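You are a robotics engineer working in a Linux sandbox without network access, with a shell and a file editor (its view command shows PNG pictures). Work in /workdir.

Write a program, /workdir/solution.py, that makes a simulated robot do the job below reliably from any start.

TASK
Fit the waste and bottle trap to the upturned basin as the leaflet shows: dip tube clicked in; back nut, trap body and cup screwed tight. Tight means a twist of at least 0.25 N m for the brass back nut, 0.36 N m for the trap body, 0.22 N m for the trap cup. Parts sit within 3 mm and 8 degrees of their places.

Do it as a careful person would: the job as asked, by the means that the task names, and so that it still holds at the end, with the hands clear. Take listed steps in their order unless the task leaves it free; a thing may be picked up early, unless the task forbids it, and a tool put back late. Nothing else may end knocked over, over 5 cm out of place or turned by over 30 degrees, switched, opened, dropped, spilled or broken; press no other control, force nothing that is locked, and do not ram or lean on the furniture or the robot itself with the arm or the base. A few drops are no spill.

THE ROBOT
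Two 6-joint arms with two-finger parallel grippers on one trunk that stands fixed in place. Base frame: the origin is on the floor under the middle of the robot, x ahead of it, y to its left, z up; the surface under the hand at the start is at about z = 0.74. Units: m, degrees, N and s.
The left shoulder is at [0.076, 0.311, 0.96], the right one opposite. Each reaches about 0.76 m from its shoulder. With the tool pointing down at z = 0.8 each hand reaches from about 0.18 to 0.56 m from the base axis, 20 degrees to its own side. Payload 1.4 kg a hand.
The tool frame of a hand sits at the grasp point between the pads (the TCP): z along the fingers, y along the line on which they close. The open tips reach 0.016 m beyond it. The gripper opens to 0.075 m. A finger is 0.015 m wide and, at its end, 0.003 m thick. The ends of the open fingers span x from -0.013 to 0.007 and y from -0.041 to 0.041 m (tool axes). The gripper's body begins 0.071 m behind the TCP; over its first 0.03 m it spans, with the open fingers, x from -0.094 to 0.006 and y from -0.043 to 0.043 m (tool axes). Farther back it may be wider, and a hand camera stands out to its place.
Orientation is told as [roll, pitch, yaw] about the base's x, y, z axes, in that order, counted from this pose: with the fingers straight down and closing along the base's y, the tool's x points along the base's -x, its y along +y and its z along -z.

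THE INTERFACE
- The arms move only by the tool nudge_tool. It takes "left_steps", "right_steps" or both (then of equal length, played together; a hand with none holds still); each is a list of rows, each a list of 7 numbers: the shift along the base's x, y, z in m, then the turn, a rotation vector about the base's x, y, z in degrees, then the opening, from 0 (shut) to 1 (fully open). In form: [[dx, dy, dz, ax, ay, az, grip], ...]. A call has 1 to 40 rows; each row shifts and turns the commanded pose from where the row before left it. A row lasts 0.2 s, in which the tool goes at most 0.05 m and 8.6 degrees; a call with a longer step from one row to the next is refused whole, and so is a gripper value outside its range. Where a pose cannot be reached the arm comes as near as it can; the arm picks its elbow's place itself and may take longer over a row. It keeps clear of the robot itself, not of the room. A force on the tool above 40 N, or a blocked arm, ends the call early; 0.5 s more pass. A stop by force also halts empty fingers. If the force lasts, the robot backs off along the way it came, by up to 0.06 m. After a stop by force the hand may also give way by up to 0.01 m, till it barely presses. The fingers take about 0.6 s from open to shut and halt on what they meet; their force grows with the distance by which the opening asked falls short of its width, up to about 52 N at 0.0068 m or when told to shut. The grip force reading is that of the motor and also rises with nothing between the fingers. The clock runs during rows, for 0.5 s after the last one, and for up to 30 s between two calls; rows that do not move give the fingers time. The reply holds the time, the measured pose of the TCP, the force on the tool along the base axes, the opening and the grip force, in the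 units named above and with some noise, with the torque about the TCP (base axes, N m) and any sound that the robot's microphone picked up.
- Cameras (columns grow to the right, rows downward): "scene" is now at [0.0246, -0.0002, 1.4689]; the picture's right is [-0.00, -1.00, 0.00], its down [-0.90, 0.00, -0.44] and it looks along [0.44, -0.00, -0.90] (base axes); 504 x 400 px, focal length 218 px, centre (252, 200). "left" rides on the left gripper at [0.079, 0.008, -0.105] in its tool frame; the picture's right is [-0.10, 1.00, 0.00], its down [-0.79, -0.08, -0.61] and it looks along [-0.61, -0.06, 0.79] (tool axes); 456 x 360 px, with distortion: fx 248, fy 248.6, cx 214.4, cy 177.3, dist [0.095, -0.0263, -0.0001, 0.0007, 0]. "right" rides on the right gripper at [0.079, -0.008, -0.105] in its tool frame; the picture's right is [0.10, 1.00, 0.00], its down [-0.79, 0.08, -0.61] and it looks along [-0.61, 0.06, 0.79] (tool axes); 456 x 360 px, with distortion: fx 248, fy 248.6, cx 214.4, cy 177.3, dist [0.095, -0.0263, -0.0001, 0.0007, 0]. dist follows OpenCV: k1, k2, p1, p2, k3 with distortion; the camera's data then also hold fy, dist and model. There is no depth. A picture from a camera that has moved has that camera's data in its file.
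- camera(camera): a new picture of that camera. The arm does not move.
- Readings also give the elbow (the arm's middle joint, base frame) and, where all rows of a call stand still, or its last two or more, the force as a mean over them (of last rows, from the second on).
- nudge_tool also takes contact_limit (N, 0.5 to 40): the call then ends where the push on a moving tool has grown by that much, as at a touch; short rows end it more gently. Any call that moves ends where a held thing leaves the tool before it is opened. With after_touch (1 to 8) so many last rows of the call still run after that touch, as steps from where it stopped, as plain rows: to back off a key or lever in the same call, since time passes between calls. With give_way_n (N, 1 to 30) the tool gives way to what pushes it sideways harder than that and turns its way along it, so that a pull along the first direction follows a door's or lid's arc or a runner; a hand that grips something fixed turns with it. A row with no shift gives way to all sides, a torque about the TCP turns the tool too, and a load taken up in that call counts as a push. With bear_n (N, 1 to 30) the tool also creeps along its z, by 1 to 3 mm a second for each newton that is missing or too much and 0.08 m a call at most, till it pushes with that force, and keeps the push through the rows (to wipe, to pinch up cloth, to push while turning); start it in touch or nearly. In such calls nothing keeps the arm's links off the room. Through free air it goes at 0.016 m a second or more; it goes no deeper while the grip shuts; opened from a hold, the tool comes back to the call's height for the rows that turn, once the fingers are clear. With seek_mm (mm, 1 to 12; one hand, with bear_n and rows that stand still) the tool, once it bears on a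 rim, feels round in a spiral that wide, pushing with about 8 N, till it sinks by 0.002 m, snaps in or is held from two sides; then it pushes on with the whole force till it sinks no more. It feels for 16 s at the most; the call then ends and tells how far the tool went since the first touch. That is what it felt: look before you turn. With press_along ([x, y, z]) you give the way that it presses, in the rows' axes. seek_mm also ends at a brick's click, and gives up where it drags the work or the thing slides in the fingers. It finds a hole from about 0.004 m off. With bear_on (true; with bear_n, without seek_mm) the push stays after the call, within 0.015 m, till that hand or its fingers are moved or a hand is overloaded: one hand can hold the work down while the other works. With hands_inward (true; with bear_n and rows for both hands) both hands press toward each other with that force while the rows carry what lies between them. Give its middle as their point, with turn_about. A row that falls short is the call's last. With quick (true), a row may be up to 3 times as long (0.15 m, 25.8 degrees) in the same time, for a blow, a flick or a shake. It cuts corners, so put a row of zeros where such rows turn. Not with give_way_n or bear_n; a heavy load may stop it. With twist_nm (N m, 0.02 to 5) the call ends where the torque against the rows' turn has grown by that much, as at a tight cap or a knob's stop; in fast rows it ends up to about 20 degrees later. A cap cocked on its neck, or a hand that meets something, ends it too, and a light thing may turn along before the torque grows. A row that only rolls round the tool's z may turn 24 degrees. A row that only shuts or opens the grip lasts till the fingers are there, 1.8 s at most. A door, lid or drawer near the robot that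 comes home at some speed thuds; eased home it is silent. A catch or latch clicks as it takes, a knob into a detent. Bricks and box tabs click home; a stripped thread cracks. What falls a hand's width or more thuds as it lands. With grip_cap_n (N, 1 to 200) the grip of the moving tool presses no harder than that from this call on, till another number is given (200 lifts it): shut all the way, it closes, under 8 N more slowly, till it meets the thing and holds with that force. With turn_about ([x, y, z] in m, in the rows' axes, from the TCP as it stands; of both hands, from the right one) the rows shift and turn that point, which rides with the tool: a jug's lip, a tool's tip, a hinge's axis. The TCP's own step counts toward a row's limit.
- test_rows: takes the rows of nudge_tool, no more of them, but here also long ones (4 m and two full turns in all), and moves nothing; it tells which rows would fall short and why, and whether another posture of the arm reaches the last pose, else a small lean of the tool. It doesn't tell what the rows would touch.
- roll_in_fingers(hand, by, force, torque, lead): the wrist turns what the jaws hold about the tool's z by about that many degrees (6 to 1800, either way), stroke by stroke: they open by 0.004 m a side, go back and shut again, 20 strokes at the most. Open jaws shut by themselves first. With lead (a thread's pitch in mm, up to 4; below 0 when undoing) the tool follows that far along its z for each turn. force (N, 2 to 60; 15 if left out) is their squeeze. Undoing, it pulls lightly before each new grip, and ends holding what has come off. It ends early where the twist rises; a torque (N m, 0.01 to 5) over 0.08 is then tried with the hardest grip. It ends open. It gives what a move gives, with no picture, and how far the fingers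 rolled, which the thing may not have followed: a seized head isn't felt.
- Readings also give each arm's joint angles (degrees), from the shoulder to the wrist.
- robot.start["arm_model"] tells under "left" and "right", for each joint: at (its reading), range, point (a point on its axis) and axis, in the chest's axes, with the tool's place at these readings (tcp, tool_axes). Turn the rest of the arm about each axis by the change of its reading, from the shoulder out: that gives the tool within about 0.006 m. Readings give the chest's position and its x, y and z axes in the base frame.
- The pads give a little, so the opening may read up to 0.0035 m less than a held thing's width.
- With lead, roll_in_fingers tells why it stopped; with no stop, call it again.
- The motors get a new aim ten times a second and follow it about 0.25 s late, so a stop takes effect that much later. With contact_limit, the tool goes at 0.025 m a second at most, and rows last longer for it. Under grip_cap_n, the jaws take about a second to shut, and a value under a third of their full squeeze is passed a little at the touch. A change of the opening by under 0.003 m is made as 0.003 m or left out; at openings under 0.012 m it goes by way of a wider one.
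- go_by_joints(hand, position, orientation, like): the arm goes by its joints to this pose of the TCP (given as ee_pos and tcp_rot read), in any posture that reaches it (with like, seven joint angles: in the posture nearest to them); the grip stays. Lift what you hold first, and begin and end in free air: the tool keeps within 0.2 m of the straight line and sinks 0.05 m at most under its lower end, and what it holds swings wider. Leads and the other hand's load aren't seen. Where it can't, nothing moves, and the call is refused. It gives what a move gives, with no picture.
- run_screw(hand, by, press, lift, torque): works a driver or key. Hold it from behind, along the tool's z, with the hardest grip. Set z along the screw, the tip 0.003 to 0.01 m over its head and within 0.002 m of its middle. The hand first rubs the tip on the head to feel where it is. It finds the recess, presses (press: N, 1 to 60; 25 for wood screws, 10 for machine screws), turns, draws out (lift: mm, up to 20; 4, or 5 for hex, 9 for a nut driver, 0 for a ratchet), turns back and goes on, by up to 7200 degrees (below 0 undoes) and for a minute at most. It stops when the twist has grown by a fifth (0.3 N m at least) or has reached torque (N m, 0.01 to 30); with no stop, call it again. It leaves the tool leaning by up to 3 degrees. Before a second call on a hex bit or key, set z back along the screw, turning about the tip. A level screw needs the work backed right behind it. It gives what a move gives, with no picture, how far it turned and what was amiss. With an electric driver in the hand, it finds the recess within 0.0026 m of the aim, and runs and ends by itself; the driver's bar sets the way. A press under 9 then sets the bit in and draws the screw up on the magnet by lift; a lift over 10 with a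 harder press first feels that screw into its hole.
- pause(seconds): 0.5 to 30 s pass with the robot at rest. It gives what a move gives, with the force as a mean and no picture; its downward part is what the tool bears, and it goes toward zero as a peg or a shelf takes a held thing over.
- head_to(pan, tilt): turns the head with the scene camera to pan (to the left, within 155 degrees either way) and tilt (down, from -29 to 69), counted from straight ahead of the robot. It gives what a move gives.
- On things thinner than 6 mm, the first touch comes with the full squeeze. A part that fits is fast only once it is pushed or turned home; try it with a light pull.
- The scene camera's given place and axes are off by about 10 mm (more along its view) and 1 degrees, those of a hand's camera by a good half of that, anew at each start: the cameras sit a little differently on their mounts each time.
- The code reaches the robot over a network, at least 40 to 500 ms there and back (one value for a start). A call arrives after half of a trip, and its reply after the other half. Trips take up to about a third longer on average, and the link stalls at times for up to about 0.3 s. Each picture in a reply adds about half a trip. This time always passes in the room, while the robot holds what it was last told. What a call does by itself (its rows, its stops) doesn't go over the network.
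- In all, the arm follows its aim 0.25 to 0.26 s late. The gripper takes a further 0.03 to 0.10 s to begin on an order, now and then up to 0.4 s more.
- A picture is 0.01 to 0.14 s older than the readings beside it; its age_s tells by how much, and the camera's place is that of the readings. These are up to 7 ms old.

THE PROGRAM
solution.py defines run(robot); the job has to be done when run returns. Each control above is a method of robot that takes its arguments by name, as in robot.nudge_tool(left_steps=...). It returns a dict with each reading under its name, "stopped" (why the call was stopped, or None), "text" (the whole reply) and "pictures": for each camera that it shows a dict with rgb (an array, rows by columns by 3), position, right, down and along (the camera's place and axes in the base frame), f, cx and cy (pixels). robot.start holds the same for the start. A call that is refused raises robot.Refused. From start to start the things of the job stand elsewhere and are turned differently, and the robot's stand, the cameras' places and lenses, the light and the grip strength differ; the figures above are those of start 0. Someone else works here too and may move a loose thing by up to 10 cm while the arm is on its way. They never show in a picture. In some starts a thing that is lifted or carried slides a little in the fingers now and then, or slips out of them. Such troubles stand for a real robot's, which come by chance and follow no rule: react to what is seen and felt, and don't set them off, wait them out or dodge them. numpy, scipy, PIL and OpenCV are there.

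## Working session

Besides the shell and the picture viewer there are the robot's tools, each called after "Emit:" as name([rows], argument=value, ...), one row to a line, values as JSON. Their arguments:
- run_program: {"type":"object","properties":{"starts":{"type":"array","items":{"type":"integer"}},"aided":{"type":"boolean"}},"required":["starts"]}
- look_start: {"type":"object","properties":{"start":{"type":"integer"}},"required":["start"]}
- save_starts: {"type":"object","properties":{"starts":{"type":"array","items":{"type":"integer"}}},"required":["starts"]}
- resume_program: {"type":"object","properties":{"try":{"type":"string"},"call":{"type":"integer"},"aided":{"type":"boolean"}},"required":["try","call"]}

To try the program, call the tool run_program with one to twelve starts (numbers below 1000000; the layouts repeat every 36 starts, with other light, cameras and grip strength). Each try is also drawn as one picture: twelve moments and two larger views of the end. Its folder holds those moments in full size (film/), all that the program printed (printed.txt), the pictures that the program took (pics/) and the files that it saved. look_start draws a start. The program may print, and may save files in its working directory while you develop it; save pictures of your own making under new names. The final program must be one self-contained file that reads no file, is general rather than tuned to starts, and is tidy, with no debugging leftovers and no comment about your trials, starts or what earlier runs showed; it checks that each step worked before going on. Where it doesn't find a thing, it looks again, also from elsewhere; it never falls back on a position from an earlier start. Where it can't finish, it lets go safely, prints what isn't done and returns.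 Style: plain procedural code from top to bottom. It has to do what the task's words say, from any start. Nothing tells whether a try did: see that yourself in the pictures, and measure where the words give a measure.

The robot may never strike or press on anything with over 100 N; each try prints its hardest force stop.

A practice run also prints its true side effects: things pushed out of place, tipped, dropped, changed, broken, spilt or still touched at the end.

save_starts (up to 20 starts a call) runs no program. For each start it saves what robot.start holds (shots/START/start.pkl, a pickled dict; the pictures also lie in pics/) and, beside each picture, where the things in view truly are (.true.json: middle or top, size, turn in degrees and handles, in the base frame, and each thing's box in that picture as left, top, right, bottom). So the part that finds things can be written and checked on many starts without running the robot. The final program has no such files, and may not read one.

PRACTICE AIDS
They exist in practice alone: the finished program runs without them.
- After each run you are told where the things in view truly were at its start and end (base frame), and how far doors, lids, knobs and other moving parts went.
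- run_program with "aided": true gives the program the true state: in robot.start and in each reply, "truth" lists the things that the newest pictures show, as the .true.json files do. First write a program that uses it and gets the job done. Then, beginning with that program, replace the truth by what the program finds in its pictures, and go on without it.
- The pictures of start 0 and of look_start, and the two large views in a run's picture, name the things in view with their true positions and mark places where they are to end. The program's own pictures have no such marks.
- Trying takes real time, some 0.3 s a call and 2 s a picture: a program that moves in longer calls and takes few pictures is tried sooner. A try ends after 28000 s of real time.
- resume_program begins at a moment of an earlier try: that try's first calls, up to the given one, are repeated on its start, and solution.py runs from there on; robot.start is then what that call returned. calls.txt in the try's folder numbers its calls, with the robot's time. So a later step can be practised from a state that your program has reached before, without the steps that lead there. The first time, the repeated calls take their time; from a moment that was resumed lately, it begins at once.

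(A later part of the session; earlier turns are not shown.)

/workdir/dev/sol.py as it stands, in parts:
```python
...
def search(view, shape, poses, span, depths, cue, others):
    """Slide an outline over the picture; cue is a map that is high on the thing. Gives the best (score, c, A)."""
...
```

```bash
cd /workdir; cat > dev/f5.py <<'E'
import glob,re,sys
key=sys.argv[1]; lo=int(sys.argv[2]) if len(sys.argv)>2 else 84
for R in sorted(glob.glob('/workdir/runs/[01][0-9][0-9]_*')):
    if int(R.split('/')[-1][:3])<lo: continue
    try: L=open(R+'/log.txt').read().split('\n')
    except: continue
    on=False; o=[]; t=d=pl=''
    for i,l in enumerate(L):
        if l.startswith('== ') and 'retry' not in l: on=l.split()[1]==key
        if not on: continue
        if l.startswith(' plan'): pl=l.split()[2][0]+l.split()[6]
        if 'truly' in l: t=re.sub(r' y.*','}',l.split('truly ')[1])
        if 'drawn' in l: d=re.sub(r' 0.0\]',']',l.split('drawn ')[1]).replace(' deg ','/')
        if 'pulled up' in l:
            tip=re.search(r'tip (\S+)',L[i-1]); 
            o.append('%s %s %s up%s t%s %s'%(pl,t,d,l.split()[2],tip and tip[1],'NO' if 'did not catch' in L[i+1]+L[i+2] else 'ok'))
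        if 'tight after' in l: o.append('T'+l.split()[2])
    if o: print(R.split('/')[-1][1:].replace('_start','_'),' | '.join(o))
E
python3 dev/f5.py cup 84; python3 dev/f5.py body 84;  python3 dev/f5.py nut 84
```

```text
84_2 r35 {0 0 954 t0} [-0.6 -1.3] hu -0.6/65 up1.7 t0.7 ok | T1003
84_21 r50 {2 11 954 t16} [3.0 -3.0] hu -2.3/65 up3.5 t9.6 NO | r50 {0 -8 957 t4} [-1.1 0.6] hu 0.1/65 up7.2 t5.2 NO | r50 {-4 -10 959 t2} [-3.0 3.0] hu -1.2/65 up9.4 t3.9 NO | r50 {-1 -2 957 t1} [-1.1 2.2] hu 0.0/65 up2.7 t1.8 ok | T1011
84_23 r50 {0 0 954 t0} [0.3 -3.0] hu 2.4/50 up2.2 t0.7 ok | T1071
84_27 r50 {0 0 954 t0} [-0.1 -3.0] hu -5.3/65 up9.5 t1.3 NO | r50 {3 3 956 t3} [2.6 0.9] hu 0.5/65 up9.4 t4.2 NO | r50 {-1 0 955 t2} [0.3 0.6] hu 3.7/65 up5.6 t2.4 NO | r50 {4 0 957 t5} [-0.0 -3.0] hu 3.5/65 up1.8 t1.9 ok | T1029
84_29 r35 {3 2 956 t1} [-0.2 -3.0] hu 2.4/65 up9.1 t2.3 NO | r35 {0 4 956 t0} [-1.5 -3.0] hu 0.3/65 up3.2 t0.8 ok | T1017
84_31 r45 {0 0 956 t2} [2.9 -3.0] hu 4.0/60 up8.3 t1.1 NO | r45 {0 0 954 t0} [3.0 -3.0] hu 2.9/60 up6.1 t0.2 NO | r45 {0 1 958 t2} [3.0 -3.0] hu -1.0/60 up2.7 t11.0 NO | r45 {0 0 954 t0} [-2.2 -3.0] hu 3.0/65 up2.0 t0.4 ok | T1062
84_32 r40 {1 6 956 t2} [0.4 -3.0] hu 0.0/65 up1.9 t2.3 ok | T1042
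84_33 r45 {0 8 957 t3} [2.2 -3.0] hu 2.5/55 up2.5 t1.1 ok | T1062
84_0 r30 {-10 -11 909 t1} [-1.7 -2.0] hu -0.8/65 up1.3 t1.2 ok | T1205
84_2 r30 {-7 16 907 t1} [0.6 -2.2] hu -0.1/65 up2.1 t1.1 ok | T1231
84_21 l25 {-12 -2 911 t0} [-1.1 -1.8] hu -0.8/60 up0.8 t0.5 ok | T1208
84_23 r45 {7 9 908 t1} [1.0 -2.3] hu 0.0/55 up1.7 t1.0 ok | T1203
84_27 l30 {-10 -12 908 t1} [-2.1 -0.8] hu -2.9/60 up2.1 t1.6 ok | T1202
84_29 l15 {-2 -11 912 t1} [2.2 -0.1] hu -3.2/65 up1.7 t1.6 ok | T1208
84_31 l15 {12 -8 911 t0} [1.1 1.5] hu -0.6/65 up0.8 t1.0 ok | T1226
84_32 l15 {-11 -7 911 t1} [1.3 -0.6] hu -1.5/65 up3.0 t0.8 ok | T1210
84_33 l15 {14 -1 908 t1} [-2.0 -0.6] hu -1.7/65 up1.3 t1.0 ok | T1217
84_0 l9 {-1 3 877 t1} [-2.2 -0.8] hu 4.5/65 up3.8 t6.8 ok | T1372
84_2 r25 {0 1 877 t1} [-1.8 -1.3] hu -1.8/65 up4.0 t0.3 ok | T1378
84_21 r40 {0 2 873 t2} [-3.0 -1.8] hu -0.5/55 up5.6 t2.0 ok | T1388
84_23 r35 {1 -2 878 t0} [-1.7 -2.2] hu -1.4/60 up1.2 t1.8 ok | T1381
84_27 r35 {0 0 878 t1} [0.8 -3.0] hu 0.6/65 up3.1 t2.5 ok | T1377
84_29 r25 {1 1 879 t1} [-2.4 -1.5] hu -0.2/65 up3.9 t0.9 ok | T1386
84_31 r45 {-1 0 876 t1} [-3.0 -0.8] hu 0.5/65 up3.3 t0.3 ok | T1371
84_32 l35 {1 1 881 t1} [-1.9 -0.2] hu -1.2/65 up2.8 t2.6 ok | T1374
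84_33 r30 {0 0 878 t1} [-1.0 -2.2] hu -1.0/65 up1.9 t0.8 ok | T1373
84_4 r40 {-2 -2 880 t1} [0.0 -2.5] hu -1.8/65 up2.5 t0.6 ok | T1413
```

```bash
cd /workdir; wc -l src/*; ls runs | tail -15
```

```text
    66 src/devtools.py
   335 src/s1_arm.py
   447 src/s2_vision.py
   159 src/s3_room.py
   410 src/s4_find.py
   233 src/s5_grasp.py
   267 src/s6_handle.py
   419 src/s7_fit.py
   121 src/s9_run.py
  2457 total
082_start31
082_start32
083_start31
084_start0
084_start2
084_start21
084_start22
084_start23
084_start27
084_start29
084_start31
084_start32
084_start33
084_start34
084_start4
```

```bash
cd /workdir; cat src/s9_run.py; cat mk.sh; cat build.py
```

```text
# ---------------------------------------------------------------- the job

LIES_UNDER = dict(body='red', cup='blue')  # a ring that a miss with the next part may knock off its seat


def begin(robot):
    S.clear()
    S.update({'robot': robot, 'reply': robot.start, 'out': set(SIDE), 'adrift': set(), 'sent': {}, 'lead': {}, 'grip': {}, 'mount': {},
              'told mount': {}, 'errors': {hand: 0 * ERROR_SCALE for hand in SIDE}, 'head shift': np.zeros(3),
              'sightings': [], 'visit': 0, 'touched': 0, 'surveyed': False, 'things': {}, 'held': {}, 'fitted': [],
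              'foot': None, 'trail': {key: [] for key in SEAT}, 'mirages': [], 'board': (UP * 0.5, np.eye(3)),
              'clutter': [(np.zeros(GRID.shape[:2]), WASTE_TOP)]})
    for hand in SIDE:
        view, (p, R) = make_view(robot.start['pictures'][hand]), read_pose(hand)
        S['sent'][hand], S['lead'][hand], S['grip'][hand] = (p, R), np.zeros(6), 1.0
        S['told mount'][hand] = (view['eye'] - p) @ R, view['axes'] @ R
        S['mount'][hand] = find_mount(hand, [view])


def stand_back(key):
    """Get the hands off the work. A part that is not on its thread stays in the fingers."""
    for hand in sorted(S['out']):
        if hand not in S['held']:
            set_grip(hand, max(0.068, width(hand)))
        elif S['foot']:
            let_go(hand, 0)
        X = in_room(load_points(hand), *pose(hand))
        top = np.where(apart(X, on_axis(0)) < 0.06, TOP[key] + HEIGHT[kind(key)] * (hand not in S['held']), TABLE + 0.03)
        lift(hand, max(0.005, (top + 0.02 - X[:, 2]).max()))


def set_on(hand, key):
    if key in THREAD_START:
        start_thread(hand, key)
    elif key == 'red':
        lay_red(hand)
    elif key == 'tube':
        click_tube(hand)
    else:
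        slide_on(hand, key)


def try_part(key, attempt):
    """One attempt at a part, from wherever the last one left it. True once it is seen in its place."""
    if attempt:
        stand_back(key)
    if attempt and S['foot'] and not sits_at(key, S['foot']):
        S['foot'] = None
        S['trail'][key].append(S['things'].pop(key)[0])
    knocked = attempt and key in LIES_UNDER and not S['foot'] and not sits_at(LIES_UNDER[key], SEAT[LIES_UNDER[key]])
    for hand in list(S['held']):
        check_held(hand)
        if knocked or not sits_firmly(hand) or attempt % 4 == 0:
            set_aside(hand)
    if knocked:
        refit(LIES_UNDER[key])
    dropped_on = attempt and not S['held'] and key not in S['things'] and apart(S['trail'][key][-1], on_axis(0)) < 0.03
    if dropped_on and key in THREAD_START and sits_at(key, THREAD_START[key]):
        S['foot'] = THREAD_START[key]
    elif dropped_on and key not in ('tube', *THREAD_START) and sits_at(key, SEAT[key]):
        return True
    if not S['foot']:
        set_on(next(iter(S['held']), None) or take(key), key)
    if key in THREAD_START:
        screw(key)
    if sits_at(key, SEAT[key]):
        return True
    S['things'].pop(key, None)
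    S['foot'] = None
    S['trail'][key].append(on_axis(SEAT[key]))
    return False


def refit(key):
    S['trail'][key] = [S['things'].pop(key)[0]]
    S['fitted'].remove(key)
    fit_part(key, 1)


def fit_part(key, first=0):
    S.update(misses=0, failed=[], higher=0.0, mirages=[])
    for attempt in range(first, 12):
        attempt += DEV.pop('attempt', 0)  # dev
        try:
            if try_part(key, attempt):
                S['fitted'].append(key)
                S['foot'] = None
                return
        except (RuntimeError, ValueError, LookupError, S['robot'].Refused) as trouble:
            say(' TROUBLE', trouble if type(trouble) is RuntimeError else 'BUG ' + where(trouble))  # dev
            checkpoint('retry ' + key)  # dev
            dev_stop() if attempt + 1 >= DEV.get('most', 99) else None  # dev
            if str(trouble).endswith(('was not found', 'could not be fitted')):
                raise
    raise RuntimeError(f'the {key} could not be fitted')


def clear_hands(key):
    """Let go of whatever is still held, and take the arms away."""
    for step in (lambda: stand_back(key), lambda: [set_aside(hand) for hand in list(S['held'])]):
        try:
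            step()
        except RuntimeError as trouble:
            print(f'While letting go: {trouble}.')
    for hand in sorted(S['out']):
        park(hand)


def run(robot):
    begin(robot)
    try:
        survey()
        for key in SEAT:
            fit_part(key)
        print('All parts are fitted; the nut, the trap body and the cup are tight.')
    except (RuntimeError, robot.Refused) as trouble:
        left = [key for key in SEAT if key not in S['fitted']]
        print(f'Stopped: {trouble}. Not fitted: {", ".join(left)}.')
        clear_hands(left[0])
    for hand in sorted(S['out']):
        park(hand)
#!/bin/bash
# mk.sh RUN CALL  -> dev build resuming from that checkpoint ; mk.sh -> from the start
cd /workdir
cat > dev/t4.py <<EOT
def run(robot):
    import traceback
    try:
        if '$1': restore(robot,'$1',${2:-0})
        else: begin(robot); survey()
        DEV.update(spy=${SPY:-True},offs=${OFFS:-False},attempt=${3:-0},most=${MOST:-5})
        for key in SEAT:
            if key not in S['fitted']: checkpoint(key); fit_part(key)
        checkpoint('end')
        for hand in sorted(S['out']): park(hand)
    except Exception as e:
        say('EXC',repr(e),*[f'{f.name}:{f.lineno}' for f in traceback.extract_tb(e.__traceback__)[1:]])
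EOT
python3 build.py dev/t4.py
import sys,glob,re
def text(final,tail=None):
    fs=sorted(glob.glob('/workdir/src/s[0-9]*.py')); t='\n\n'.join(open(f).read() for f in fs)
    if final: return ''.join(l for l in t.splitlines(True) if not l.rstrip().endswith('# dev'))
    return t+'\n\n'+open('/workdir/src/devtools.py').read()+('\n\n'+open(tail).read() if tail else '')
if __name__=='__main__':
    a=sys.argv[1:]
    open('/workdir/solution.py','w').write(text(a==['final'],a[0] if a and a!=['final'] else None))
    open('/workdir/dev/sol.py','w').write(text(False))
```

```bash
cd /workdir; cat src/s7_fit.py
```

```text
# ---------------------------------------------------------------- fitting

THREAD_START = dict(nut=0.8545, body=0.8685, cup=0.93)
PITCH = 0.0024
TIGHT = dict(nut=0.25, body=0.36, cup=0.22)
TWIST_AIM = dict(nut=0.5, body=0.6, cup=0.42)


def sight_stack(view, span):
    """Find the waste's axis again: by its bore, or by the last part that is screwed to it."""
    key = next((key for key in ('body', 'nut') if key in S['fitted']), None)
    if not key:
        return sight_waste(view, span)
    (c, A), close, middle = S['things'][key], span < CLOSE, HEIGHT[key] * 0.8
    poses = [(c, A @ yawed(yaw)) for yaw in ((0,) if span < 0.05 else (0, -20, 20))]
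    others = [(SHAPE[kind(k)], *S['things'][k]) for k in ['waste', *S['fitted']] if k not in (key, 'tube')]
    fit = locate(view, key, poses, span, (0.015, [1.5, 1.5, 5], 0.0007 if close else 0.006), others,
                 SHAPE['trap' if 'tube' in S['fitted'] else key])
    found = fit['match'] > 0.35 and fit['seen'] > 30
    if found:
        trust = 0 if close else (fit['match'] + 0.3) * min(1, fit['seen'] / 80)
        note_axis(view, fit['c'] + fit['A'][:, 2] * middle, SEAT[key] + middle, trust, fit['A'][:, 2])
        S['things'][key] = S['things'][key][0], yawed(yaw_of(fit['A'][:, 0]))
    say('  stack', view['n'], '%.2f %d' % (fit['match'], fit['seen']), mm(S['things'][key][0] - c), 'raw', mm(fit['c'] - c), 'lean %.1f' % lean_of(fit['A'][:, 2]))  # dev
    return found


def find_stack_again(hand):
    say(' find stack again')  # dev
    for reach, side in ((0.26, 0), (0.26, 50), (0.3, -50)):
        view = look_at(hand, S['things']['waste'][0], reach, side, 30)
        if view and sight_stack(without_load(view), 0.12):
            return
    raise RuntimeError('the waste was not found again')


def without_load(view):
    if view['hand'] not in S['held']:
        return view
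    _, c, A = S['held'][view['hand']]
    covered = shadow(view, held_shape(view['hand']), view['p'] + view['R'] @ c, view['R'] @ A)
    return dict(view, free=view['free'] * (1 - cv2.dilate(covered, np.ones((5, 5)))))


def viewpoint(hand, heading):
    """A pose close over the stack from which the camera sees its top past the held part."""
    key, c, A = S['held'][hand]
    shifts = np.stack(combine(np.arange(-0.07, 0.021, 0.01), np.arange(-0.06, 0.061, 0.015), np.arange(0.024, 0.07, 0.01)), 1)
    p, R = tool_over((c, A), on_axis(TOP[key]) + shifts @ yawed(heading).T, heading)
    R, spokes = np.tile(R, (len(p), 1, 1)), yawed(np.arange(0, 360, 30))[..., 0]
    rims = [(0.029, 0.93), (0.029, 0.9)] if 'body' in S['fitted'] else [(0.017, WASTE_TOP)]
    target = (np.vstack([on_axis(z) + r * spokes for r, z in rims]) - p[:, None]) @ R[0]
    eye, axes = S['mount'][hand]
    sight_lines = eye + (target - eye)[..., None, :] * np.linspace(0.3, 0.98, 50)[:, None]
    hidden = distance(held_shape(hand), c, A, sight_lines).min(-1) < 0.002
    v = (target - eye) @ axes.T
    hidden |= (v[..., 1] / v[..., 2] < -0.62) | (abs(target[..., 1]) > width(hand) / 2) & (v[..., 1] / v[..., 2] > -0.15)
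    slant = lean_of(unit(target.mean(1) - eye) @ R[0].T)
    cost = 20 * hidden.mean(1) + 30 * np.linalg.norm(shifts, axis=1) + 0.15 * (slant - 52).clip(0)
    best = (cost + posture_cost(hand, p, R, (0,))).argmin()
    say('    viewpoint', mm(shifts[best]), 'hidden %.2f slant %.0f' % (hidden[best].mean(), slant[best])) if key in ('body', 'tube', 'blue', 'cup') else None  # dev
    return p[best], R[best]


def insist_on_grasp(hand):
    if not sits_firmly(hand):
        raise RuntimeError(f'the {S["held"][hand][0]} has slid in the fingers')


def aim(hand):
    """Hold the part over the stack and see both in one picture. Gives the heading at which to set it on."""
    for _ in range(5):
        before = S['things']['waste'][0]
        heading = bearing(hand, before) + HEADING
        move_to(hand, *viewpoint(hand, heading))
        view = look(hand)
        tipped = check_held(hand, view)
        insist_on_grasp(hand)
        if not sight_stack(without_load(view), 0.025):
            find_stack_again(hand)
        elif apart(before, S['things']['waste'][0]) < 0.008 and tipped < 8:
            return heading
    raise RuntimeError('the waste does not stay where it is seen')


def tips_below(hand):
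    """How far the fingertips reach below the foot of the part they hold."""
    tips = in_room(finger_points(width(hand)), *pose(hand))[:, 2].min()
    return max(0, held_pose(hand)[0][2] - tips)


def over_axis(hand, heading, height, inward=0.0):
    """The tool pose and the point at which the held part's foot is on the axis at this height.

    After a miss it is a little nearer or farther: that is what a picture tells least well.
    """
    inward += (0, -0.002, 0.002, 0, -0.0035, 0.0035)[S['misses'] % 6]
    foot = on_axis(height) - inward * yawed(heading)[:, 0]
    return *tool_over(S['held'][hand][1:], foot, heading), foot


def look_closely(hand):
    """With the part right over the stack, one picture tells best how the two stand to each other."""
    view = look(hand)
    say('    truly', true_rel(kind(S['held'][hand][0]), held_pose(hand)[0][2])) if DEV['truth'] else None  # dev
    check_held(hand, view)
    sight_stack(without_load(view), 0.007)


def line_up(hand, heading, height, straight=0.0, inward=0.0):
    p, R, foot = over_axis(hand, heading, height, inward)
    come_to(hand, p, R, foot, straight, 0.6 * stroke(hand, p + UP * 0.009, R, foot, max(0, straight - 0.009)), 0.0025)
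    for _ in range(2):
        look_closely(hand)
        insist_on_grasp(hand)
        p, R, foot = over_axis(hand, heading, height, inward)
        off = np.linalg.norm(held_pose(hand)[0] - foot)
        come_to(hand, p, R, foot, straight, S['line']['bias'], 0.0008)
        if off < 0.004:
            break
    spy(hand, 'lined')  # dev


def missed(how):
    S['misses'] += 1
    raise RuntimeError(how)


def lower(hand, depth, degrees=10):
    """Carry the held part down the axis; where it does not go, take it back up."""
    spiral(hand, degrees, depth)
    say('    lowered, held up %.1f w %.1f' % (held_up_by(hand) * 1e3, width(hand) * 1e3)) if held_up_by(hand) > 0.002 else None  # dev
    if held_up_by(hand) > 0.0035:
        missed(f'the {S["held"][hand][0]} does not go down')


def round_out(hand, depth):
    """Lower a ring that is pressed oval, gently, till what it goes over has made it round."""
    steps = int(depth / 0.005) + 1
    for _ in range(steps):
        spiral(hand, 2, depth / steps)
        if held_up_by(hand) > 0.0035:
            say('    lowered, held up %.1f w %.1f' % (held_up_by(hand) * 1e3, width(hand) * 1e3))  # dev
            break
    if width(hand) < 0.054:
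        missed(f'the {S["held"][hand][0]} did not go over')


def passes_step(hand, key):
    """Carry a part down past the step in the stack. Where it does not go, it is taken back up to where it was."""
    lowest = max(STEP[key] - 0.01, SEAT[key] - 0.001 + tips_below(hand))
    depth = held_pose(hand)[0][2] - held_up_by(hand) - on_axis(min(lowest, STEP[key] - 0.007))[2]
    spiral(hand, 12, depth)
    spy(hand, 'step %.1f tips %.1f' % (held_up_by(hand) * 1e3, tips_below(hand) * 1e3))  # dev
    tipped, (c, A) = check_held(hand), held_pose(hand)
    if c[2] < on_axis((lowest + STEP[key]) / 2)[2] and max(tipped, lean_of(A[:, 2])) < 10:
        return True
    spiral(hand, -12, -depth)
    return False


def ease_over(hand, key):
    """Work a part past the step with short strokes: taken off the stack, a soft ring would fall out of the fingers."""
    heading = bearing(hand, on_axis(0)) + HEADING
    for _ in range(12):
        look_closely(hand)
        insist_on_grasp(hand)
        height = STEP[key] + np.clip(tips_below(hand) + 0.001, 0.005, 0.008)
        if lean_of(held_pose(hand)[1][:, 2]) > 8:
            go(hand, *over_axis(hand, heading, height)[:2], step=0.0015)
        come_to(hand, *over_axis(hand, heading, height, 0.001 * (key == 'blue')), 0, S['line']['bias'], 0.0008, 0.2)
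        spy(hand, 'lined')  # dev
        if passes_step(hand, key):
            return
        S['misses'] += 1
    raise RuntimeError(f'the {key} does not go down')


def slide_on(hand, key):
    """Washers, the collar and the blue ring are carried all the way down: dropped, they would jam."""
    name, fresh = kind(key), not is_threaded(hand)
    if fresh:
        heading, under = aim(hand), tips_below(hand)
        line_up(hand, heading, TOP[key] + under + 0.004)
        (round_out if name in SQUEEZED else lower)(hand, under + (0.018 if name == 'blue' else 0.013))
    if name == 'blue':
        set_grip(hand, SQUEEZED[name], 45)
    past = name != 'blue' and fresh and passes_step(hand, key)
    for tries_left in (2, 1, 0):
        if not past:
            ease_over(hand, key)
        rest = max(0, held_pose(hand)[0][2] - tips_below(hand) - on_axis(SEAT[key] + 0.001)[2])
        spiral(hand, 10, rest)
        say('    down')  # dev
        check_held(hand)
        c, A = held_pose(hand)
        past = c[2] < on_axis(SEAT[key] + 0.011)[2] and lean_of(A[:, 2]) < 7
        if past or not tries_left:
            return let_go(hand, 0.07)
        say('    jammed', mm(c - on_axis(SEAT[key])), '%.1f' % lean_of(A[:, 2]), true_rel(name, c[2]))  # dev
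        spiral(hand, -10, -rest - 0.005)


def lay_red(hand):
    """The red washer is laid on the waste's top, then pushed to the middle with the fingers."""
    heading = aim(hand)
    _, c, A = S['held'][hand]
    tilt = np.degrees(np.arctan2(-A[0, 2], -A[2, 2]))
    line_up(hand, heading, WASTE_TOP + tips_below(hand) + 0.004)
    spiral(hand, 0, 0.0035)
    let_go(hand, 0.01)
    centre_red(hand, tilt)


def centre_red(hand, tilt):
    S['grip'][hand], foot = 1.0, on_axis(SEAT['red'])
    spy(hand, 'red', 'red')  # dev
    for side in (1, -1):
        headings = bearing(hand, foot) + side * np.arange(45, 0, -5)
        p, R = pinch_pose('red', foot, headings, tilt, -0.007)
        best = (posture_cost(hand, p, R, (0, 0.03)).clip(0, 99) + np.arange(len(p)) / 2).argmin()
        go(hand, p[best] + UP * 0.03, R[best])
        come_to(hand, p[best], R[best], foot, 0.01, 0.6 * stroke(hand, p[best] + UP * 0.014, R[best], foot), 0.0015)
        set_grip(hand, 0, 6, 12)
        say('    pinched %.1f' % (width(hand) * 1e3))  # dev
        set_grip(hand, OPEN)
        lift(hand, 0.03)


def click_tube(hand):
    line_up(hand, aim(hand), TOP['tube'] + 0.005)
    lower(hand, TOP['tube'] - STEP['tube'])
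    if not passes_step(hand, 'tube'):
        ease_over(hand, 'tube')
    for force in (14, 20, 26, 32):
        spiral(hand, 0, 0.001, force)
        say('    push', force, S['reply'][hand + '_contact_force'], '%.1f' % (held_up_by(hand) * 1e3), mm(held_pose(hand)[0] - on_axis(SEAT['tube'])))  # dev
        if 'snap' in S['heard'] or 'click' in S['heard']:
            spiral(hand, 0, -0.002)
            return let_go(hand, 0.05)
    spiral(hand, 0, -0.002)
    missed('the tube did not click in')


def is_fast(hand):
    """Whether a held part stays down under a light pull. If so, the hand is let down again."""
    key, down, pull = S['held'][hand][0], pose(hand)[0][2], 0.011 + max(0, held_up_by(hand))
    spiral(hand, 0, -pull)
    rise, tipped = pose(hand)[0][2] - down, check_held(hand)
    say('    pulled up %.1f of %.1f' % (rise * 1e3, pull * 1e3), S['reply'][hand + '_contact_force'])  # dev
    if rise > (0.006 if key == 'nut' else 0.0034) or tipped > 7:
        return False
    spiral(hand, 0, pull - 0.002)
    return True


def leave_on_thread(hand, foot):
    key, S['foot'] = S['held'][hand][0], foot
    let_go(hand, 0.04)
    S['things'][key] = on_axis(foot), yawed(yaw_of(S['things'][key][1][:, 0]))


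def start_thread(hand, key):
    """Set a threaded part on its thread and turn it, pressing, till a light pull does not lift it."""
    heading = aim(hand)
    height = WASTE_TOP + 0.003 if key != 'cup' else THREAD_START[key] + 0.004
    line_up(hand, heading, height, 0.01 * (key == 'cup'), -0.001 * (key == 'body'))
    spiral(hand, 12, height - THREAD_START[key] + 0.001, 2)
    line, turns = S['line'], np.arange(5, 66, 5)
    free = np.min([ease(hand, *helix(line['p'], line['R'], line['axis'], -turns, rise)) for rise in (0, 0.04)], 0) > 5
    degrees = 5 * max(3, np.cumprod(free).sum())
    spiral(hand, 0.4 * degrees, 0.0002, 5)
    drawn = at_height(held_pose(hand)[0] - line['axis'], 0).clip(-0.003, 0.003)  # the lead-in draws the part to the middle
    line.update(p=line['p'] + drawn, axis=line['axis'] + drawn)
    say('    drawn', mm(drawn), 'hu %.1f deg %d' % (held_up_by(hand) * 1e3, degrees))  # dev
    spiral(hand, 0.6 * degrees, 0.0003, 5)
    if not is_fast(hand):
        spiral(hand, 0, 0.004)
        spiral(hand, -degrees - 20, -0.004)
        missed(f'the {key} did not catch its thread')
    leave_on_thread(hand, THREAD_START[key] - 0.0005)


def screwing_posture(key):
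    """The hand and tilt that give long strokes round the axis, with the first and the last heading."""
    foot, found = on_axis(SEAT[key]), []
    for hand in SIDE:
        headings = bearing(hand, foot) + np.arange(85, -86, -5)
        for tilt in range(5, 56, 5):
            p, R = pinch_pose(key, foot, headings, tilt, TIPS[key][0])
            good = np.min([ease(hand, p + UP * rise, R) for rise in (0, 0.045)], 0) > 5
            good &= room(hand, solve(hand, p, R), hand_points(OPEN), [key, 'waste', *S['fitted']])[0] > 0.012
            first, last = 17 - np.cumprod(good[17::-1]).sum() + 1, 17 + np.cumprod(good[17:]).sum() - 1
            span = headings[first] - headings[last]
            if span >= 75:
                cost = (150 - min(span, 150)) / 12 + ((tilt - 15) / 10) ** 2 + 2 * (hand not in S['out'])
                degrees = (120 if span >= 135 else 60) if key == 'nut' else min(120, span - 20)
                end = (headings[first] + headings[last] - degrees) / 2 + min(5, (span - degrees) / 2 - 2)
                found.append((cost, hand, tilt, end + degrees, end))
    if not found:
        raise RuntimeError(f'no hand can turn the {key}')
    say(' screwing', key, '%.1f %s tilt %d from %d to %d' % min(found))  # dev
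    return min(found)[1:]


def sight_screwed(view, key, close):
    """Follow a part that is on its thread: where its axis is, and how it is turned."""
    c, A = S['things'][key]
    poses = [(on_axis(S['foot']), A @ yawed(yaw)) for yaw in ((0, -15, 15) if SYMMETRY[key] else (0,))]
    fit = locate(view, key, poses, 0.012 if close else 0.025, (0.006, [1, 1, 6], 0.001 if close else 0.005), stack())
    say('    sight', view['n'], '%.2f' % fit['match'], mm(fit['c'] - c), 'z %.1f' % (S['foot'] * 1e3), true_rel(key, c[2])) if DEV.get('offs') or fit['match'] < 0.45 or np.linalg.norm(fit['c'] - c) > 0.0025 else None  # dev
    if fit['match'] > 0.3:
        middle = middle_of(key, fit['c'], fit['A'])
        note_axis(view, middle, S['foot'] + HEIGHT[key] / 2, 0 if close else fit['match'] + 0.3)
        S['things'][key] = on_axis(S['foot']), yawed(yaw_of(fit['A'][:, 0]))
    return fit['match'] > 0.3


def regrasp(hand, key, tilt, heading, bias):
    """Come down round a part on the axis and shut the fingers on it; higher, if they meet its wider foot."""
    for tries in range(5):
        c = S['things'][key][0]
        p, R = pinch_pose(key, c, heading, tilt, TIPS[key][0] + 0.001 + S['higher'])
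        come_to(hand, p, R, c, HEIGHT[key] - TIPS[key][0], bias, 0.0018)
        bias = S['line']['bias']
        if not sight_screwed(look(hand), key, True):
            lift(hand, 0.05)
            find_stack_again(hand)
            S['things'][key] = on_axis(S['foot']), S['things'][key][1]
            if tries:
                break
        elif np.linalg.norm((S['things'][key][0] - c) * [1, 1, 1.5]) < 0.003:
            S['line'].update(axis=S['things'][key][0], p=p + S['things'][key][0] - c)
            if close_on(hand, key, ACROSS[key]):
                return bias
            S['higher'] = min(S['higher'] + 0.001, 0.003)
    raise RuntimeError(f'the fingers keep missing the {key}')


def tighten(hand, key, free):
    """Inch on while the twist rises. free is what it reads on the running thread."""
    set_grip(hand, 0, 45)
    twists = []
    for step in range(12):
        spiral(hand, 2.5, 0)
        twists.append(twist(hand) - free)
        if twists[-1] > TWIST_AIM[key] or step >= 5 and twists[-1] < 0.15:
            break
    say('    twist', 'free %.2f' % free, *['%.2f' % t for t in twists])  # dev
    return twists[-1] > 1.4 * TIGHT[key]


def turn_on(hand, key, last, free, press):
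    """Turn a held part as far as that heading, in stages so that the basin is not dragged round. True once it is tight."""
    while (left := wrap(heading_of(S['line']['R']) - last)) > 3:
        degrees = left / np.ceil(left / 21)
        through = spiral(hand, degrees, PITCH * degrees / 360, press, twist_nm=0.3, rest=0)
        usual = np.median(free[-12:]) if len(free) > 2 else 0.12
        if through and twist(hand) < usual + 0.15:
            free.append(twist(hand))
        elif tighten(hand, key, usual):
            return True
        elif not through:
            break
    return False


def screw(key):
    hand, tilt, first, last = screwing_posture(key)
    S['grip'][hand], bias, free, turned = opening_for(ACROSS[key]) / OPEN, None, [], 0
    while turned < 6 * 360:
        c, A = S['things'][key]
        heading = first - ((first + 10 - yaw_of(A[:, 0]) - 30) % 60 - 10) * (key == 'nut')
        p, R = pinch_pose(key, c, heading, tilt, TIPS[key][0])
        if bias is None:
            move_to(hand, p + UP * 0.04, R)
            sight_screwed(look(hand), key, False)
            p, R = pinch_pose(key, S['things'][key][0], heading, tilt, TIPS[key][0])
            bias = 0.6 * stroke(hand, p + UP * 0.015, R, c)
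        else:
            back = np.linspace(0, 1, 16)[1:]
            follow(hand, solve(hand, *helix(*pose(hand), c, back * (heading - heading_of(pose(hand)[1])), (back * 0.08).clip(0, 0.02))), rest=0)
        bias = regrasp(hand, key, tilt, heading, bias)
        c, A = held_pose(hand)
        began = heading_of(pose(hand)[1])
        tight = turn_on(hand, key, last, free, 3 * (turned == 0))
        degrees = wrap(began - heading_of(pose(hand)[1]))
        turned += max(degrees, 20)
        let_go(hand, 0)
        S['foot'] = max(SEAT[key], S['foot'] - PITCH * degrees / 360)
        S['things'][key] = on_axis(S['foot']), yawed(yaw_of(A[:, 0]) - degrees)
        if tight:
            say('  tight after %d z %.1f' % (turned, c[2] * 1e3), 'free', np.percentile(free or [0], [5, 50, 95]).round(2), 'higher', S['higher'])  # dev
            return lift(hand, 0.05)
    S['foot'] = None
    doubt(key)
    raise RuntimeError(f'the {key} does not come tight')


def sits_at(key, level):
    """Look whether a part sits straight on the axis with its foot at this height."""
    name = kind(key)
    for hand, side in zip(sorted(S['out']) * 3, (50, -45, 0)):
        view = look_at(hand, on_axis(level + HEIGHT[name]), 0.15, side, 50)
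        if not view:
            continue
        view, poses = without_load(view), [(on_axis(level), yawed(yaw)) for yaw in range(0, SYMMETRY[name] or 1, 15)]
        fit = locate(view, name, poses, 0.012, (0.008, 5, 0.006), stack(key))
        covered = cv2.dilate(shadow(view, SHAPE[name], fit['c'], fit['A']), np.ones((3, 3))) * (name in ('body', 'tube'))
        c = fit['c']
        if key != 'cup' and sight_stack(dict(view, free=view['free'] * (1 - covered)), 0.015):
            c = placed(view)['p'] + placed(view)['R'] @ view['R'].T @ (c - view['p'])
        off = c - on_axis(level)
        good = fit['match'] > 0.3 and colour_fits(view, name, fit) and abs(off[2]) < 0.004 and lean_of(fit['A'][:, 2]) < 8
        say(' seated', key, view['n'], good, '%.2f' % fit['match'], mm(off), 'lean %.1f' % lean_of(fit['A'][:, 2]), true_rel(name, level), fit.get('dbg2') if not good else '')  # dev
        if good:
            S['things'][key] = on_axis(level), yawed(yaw_of(fit['A'][:, 0]))
            return True
    return False
```

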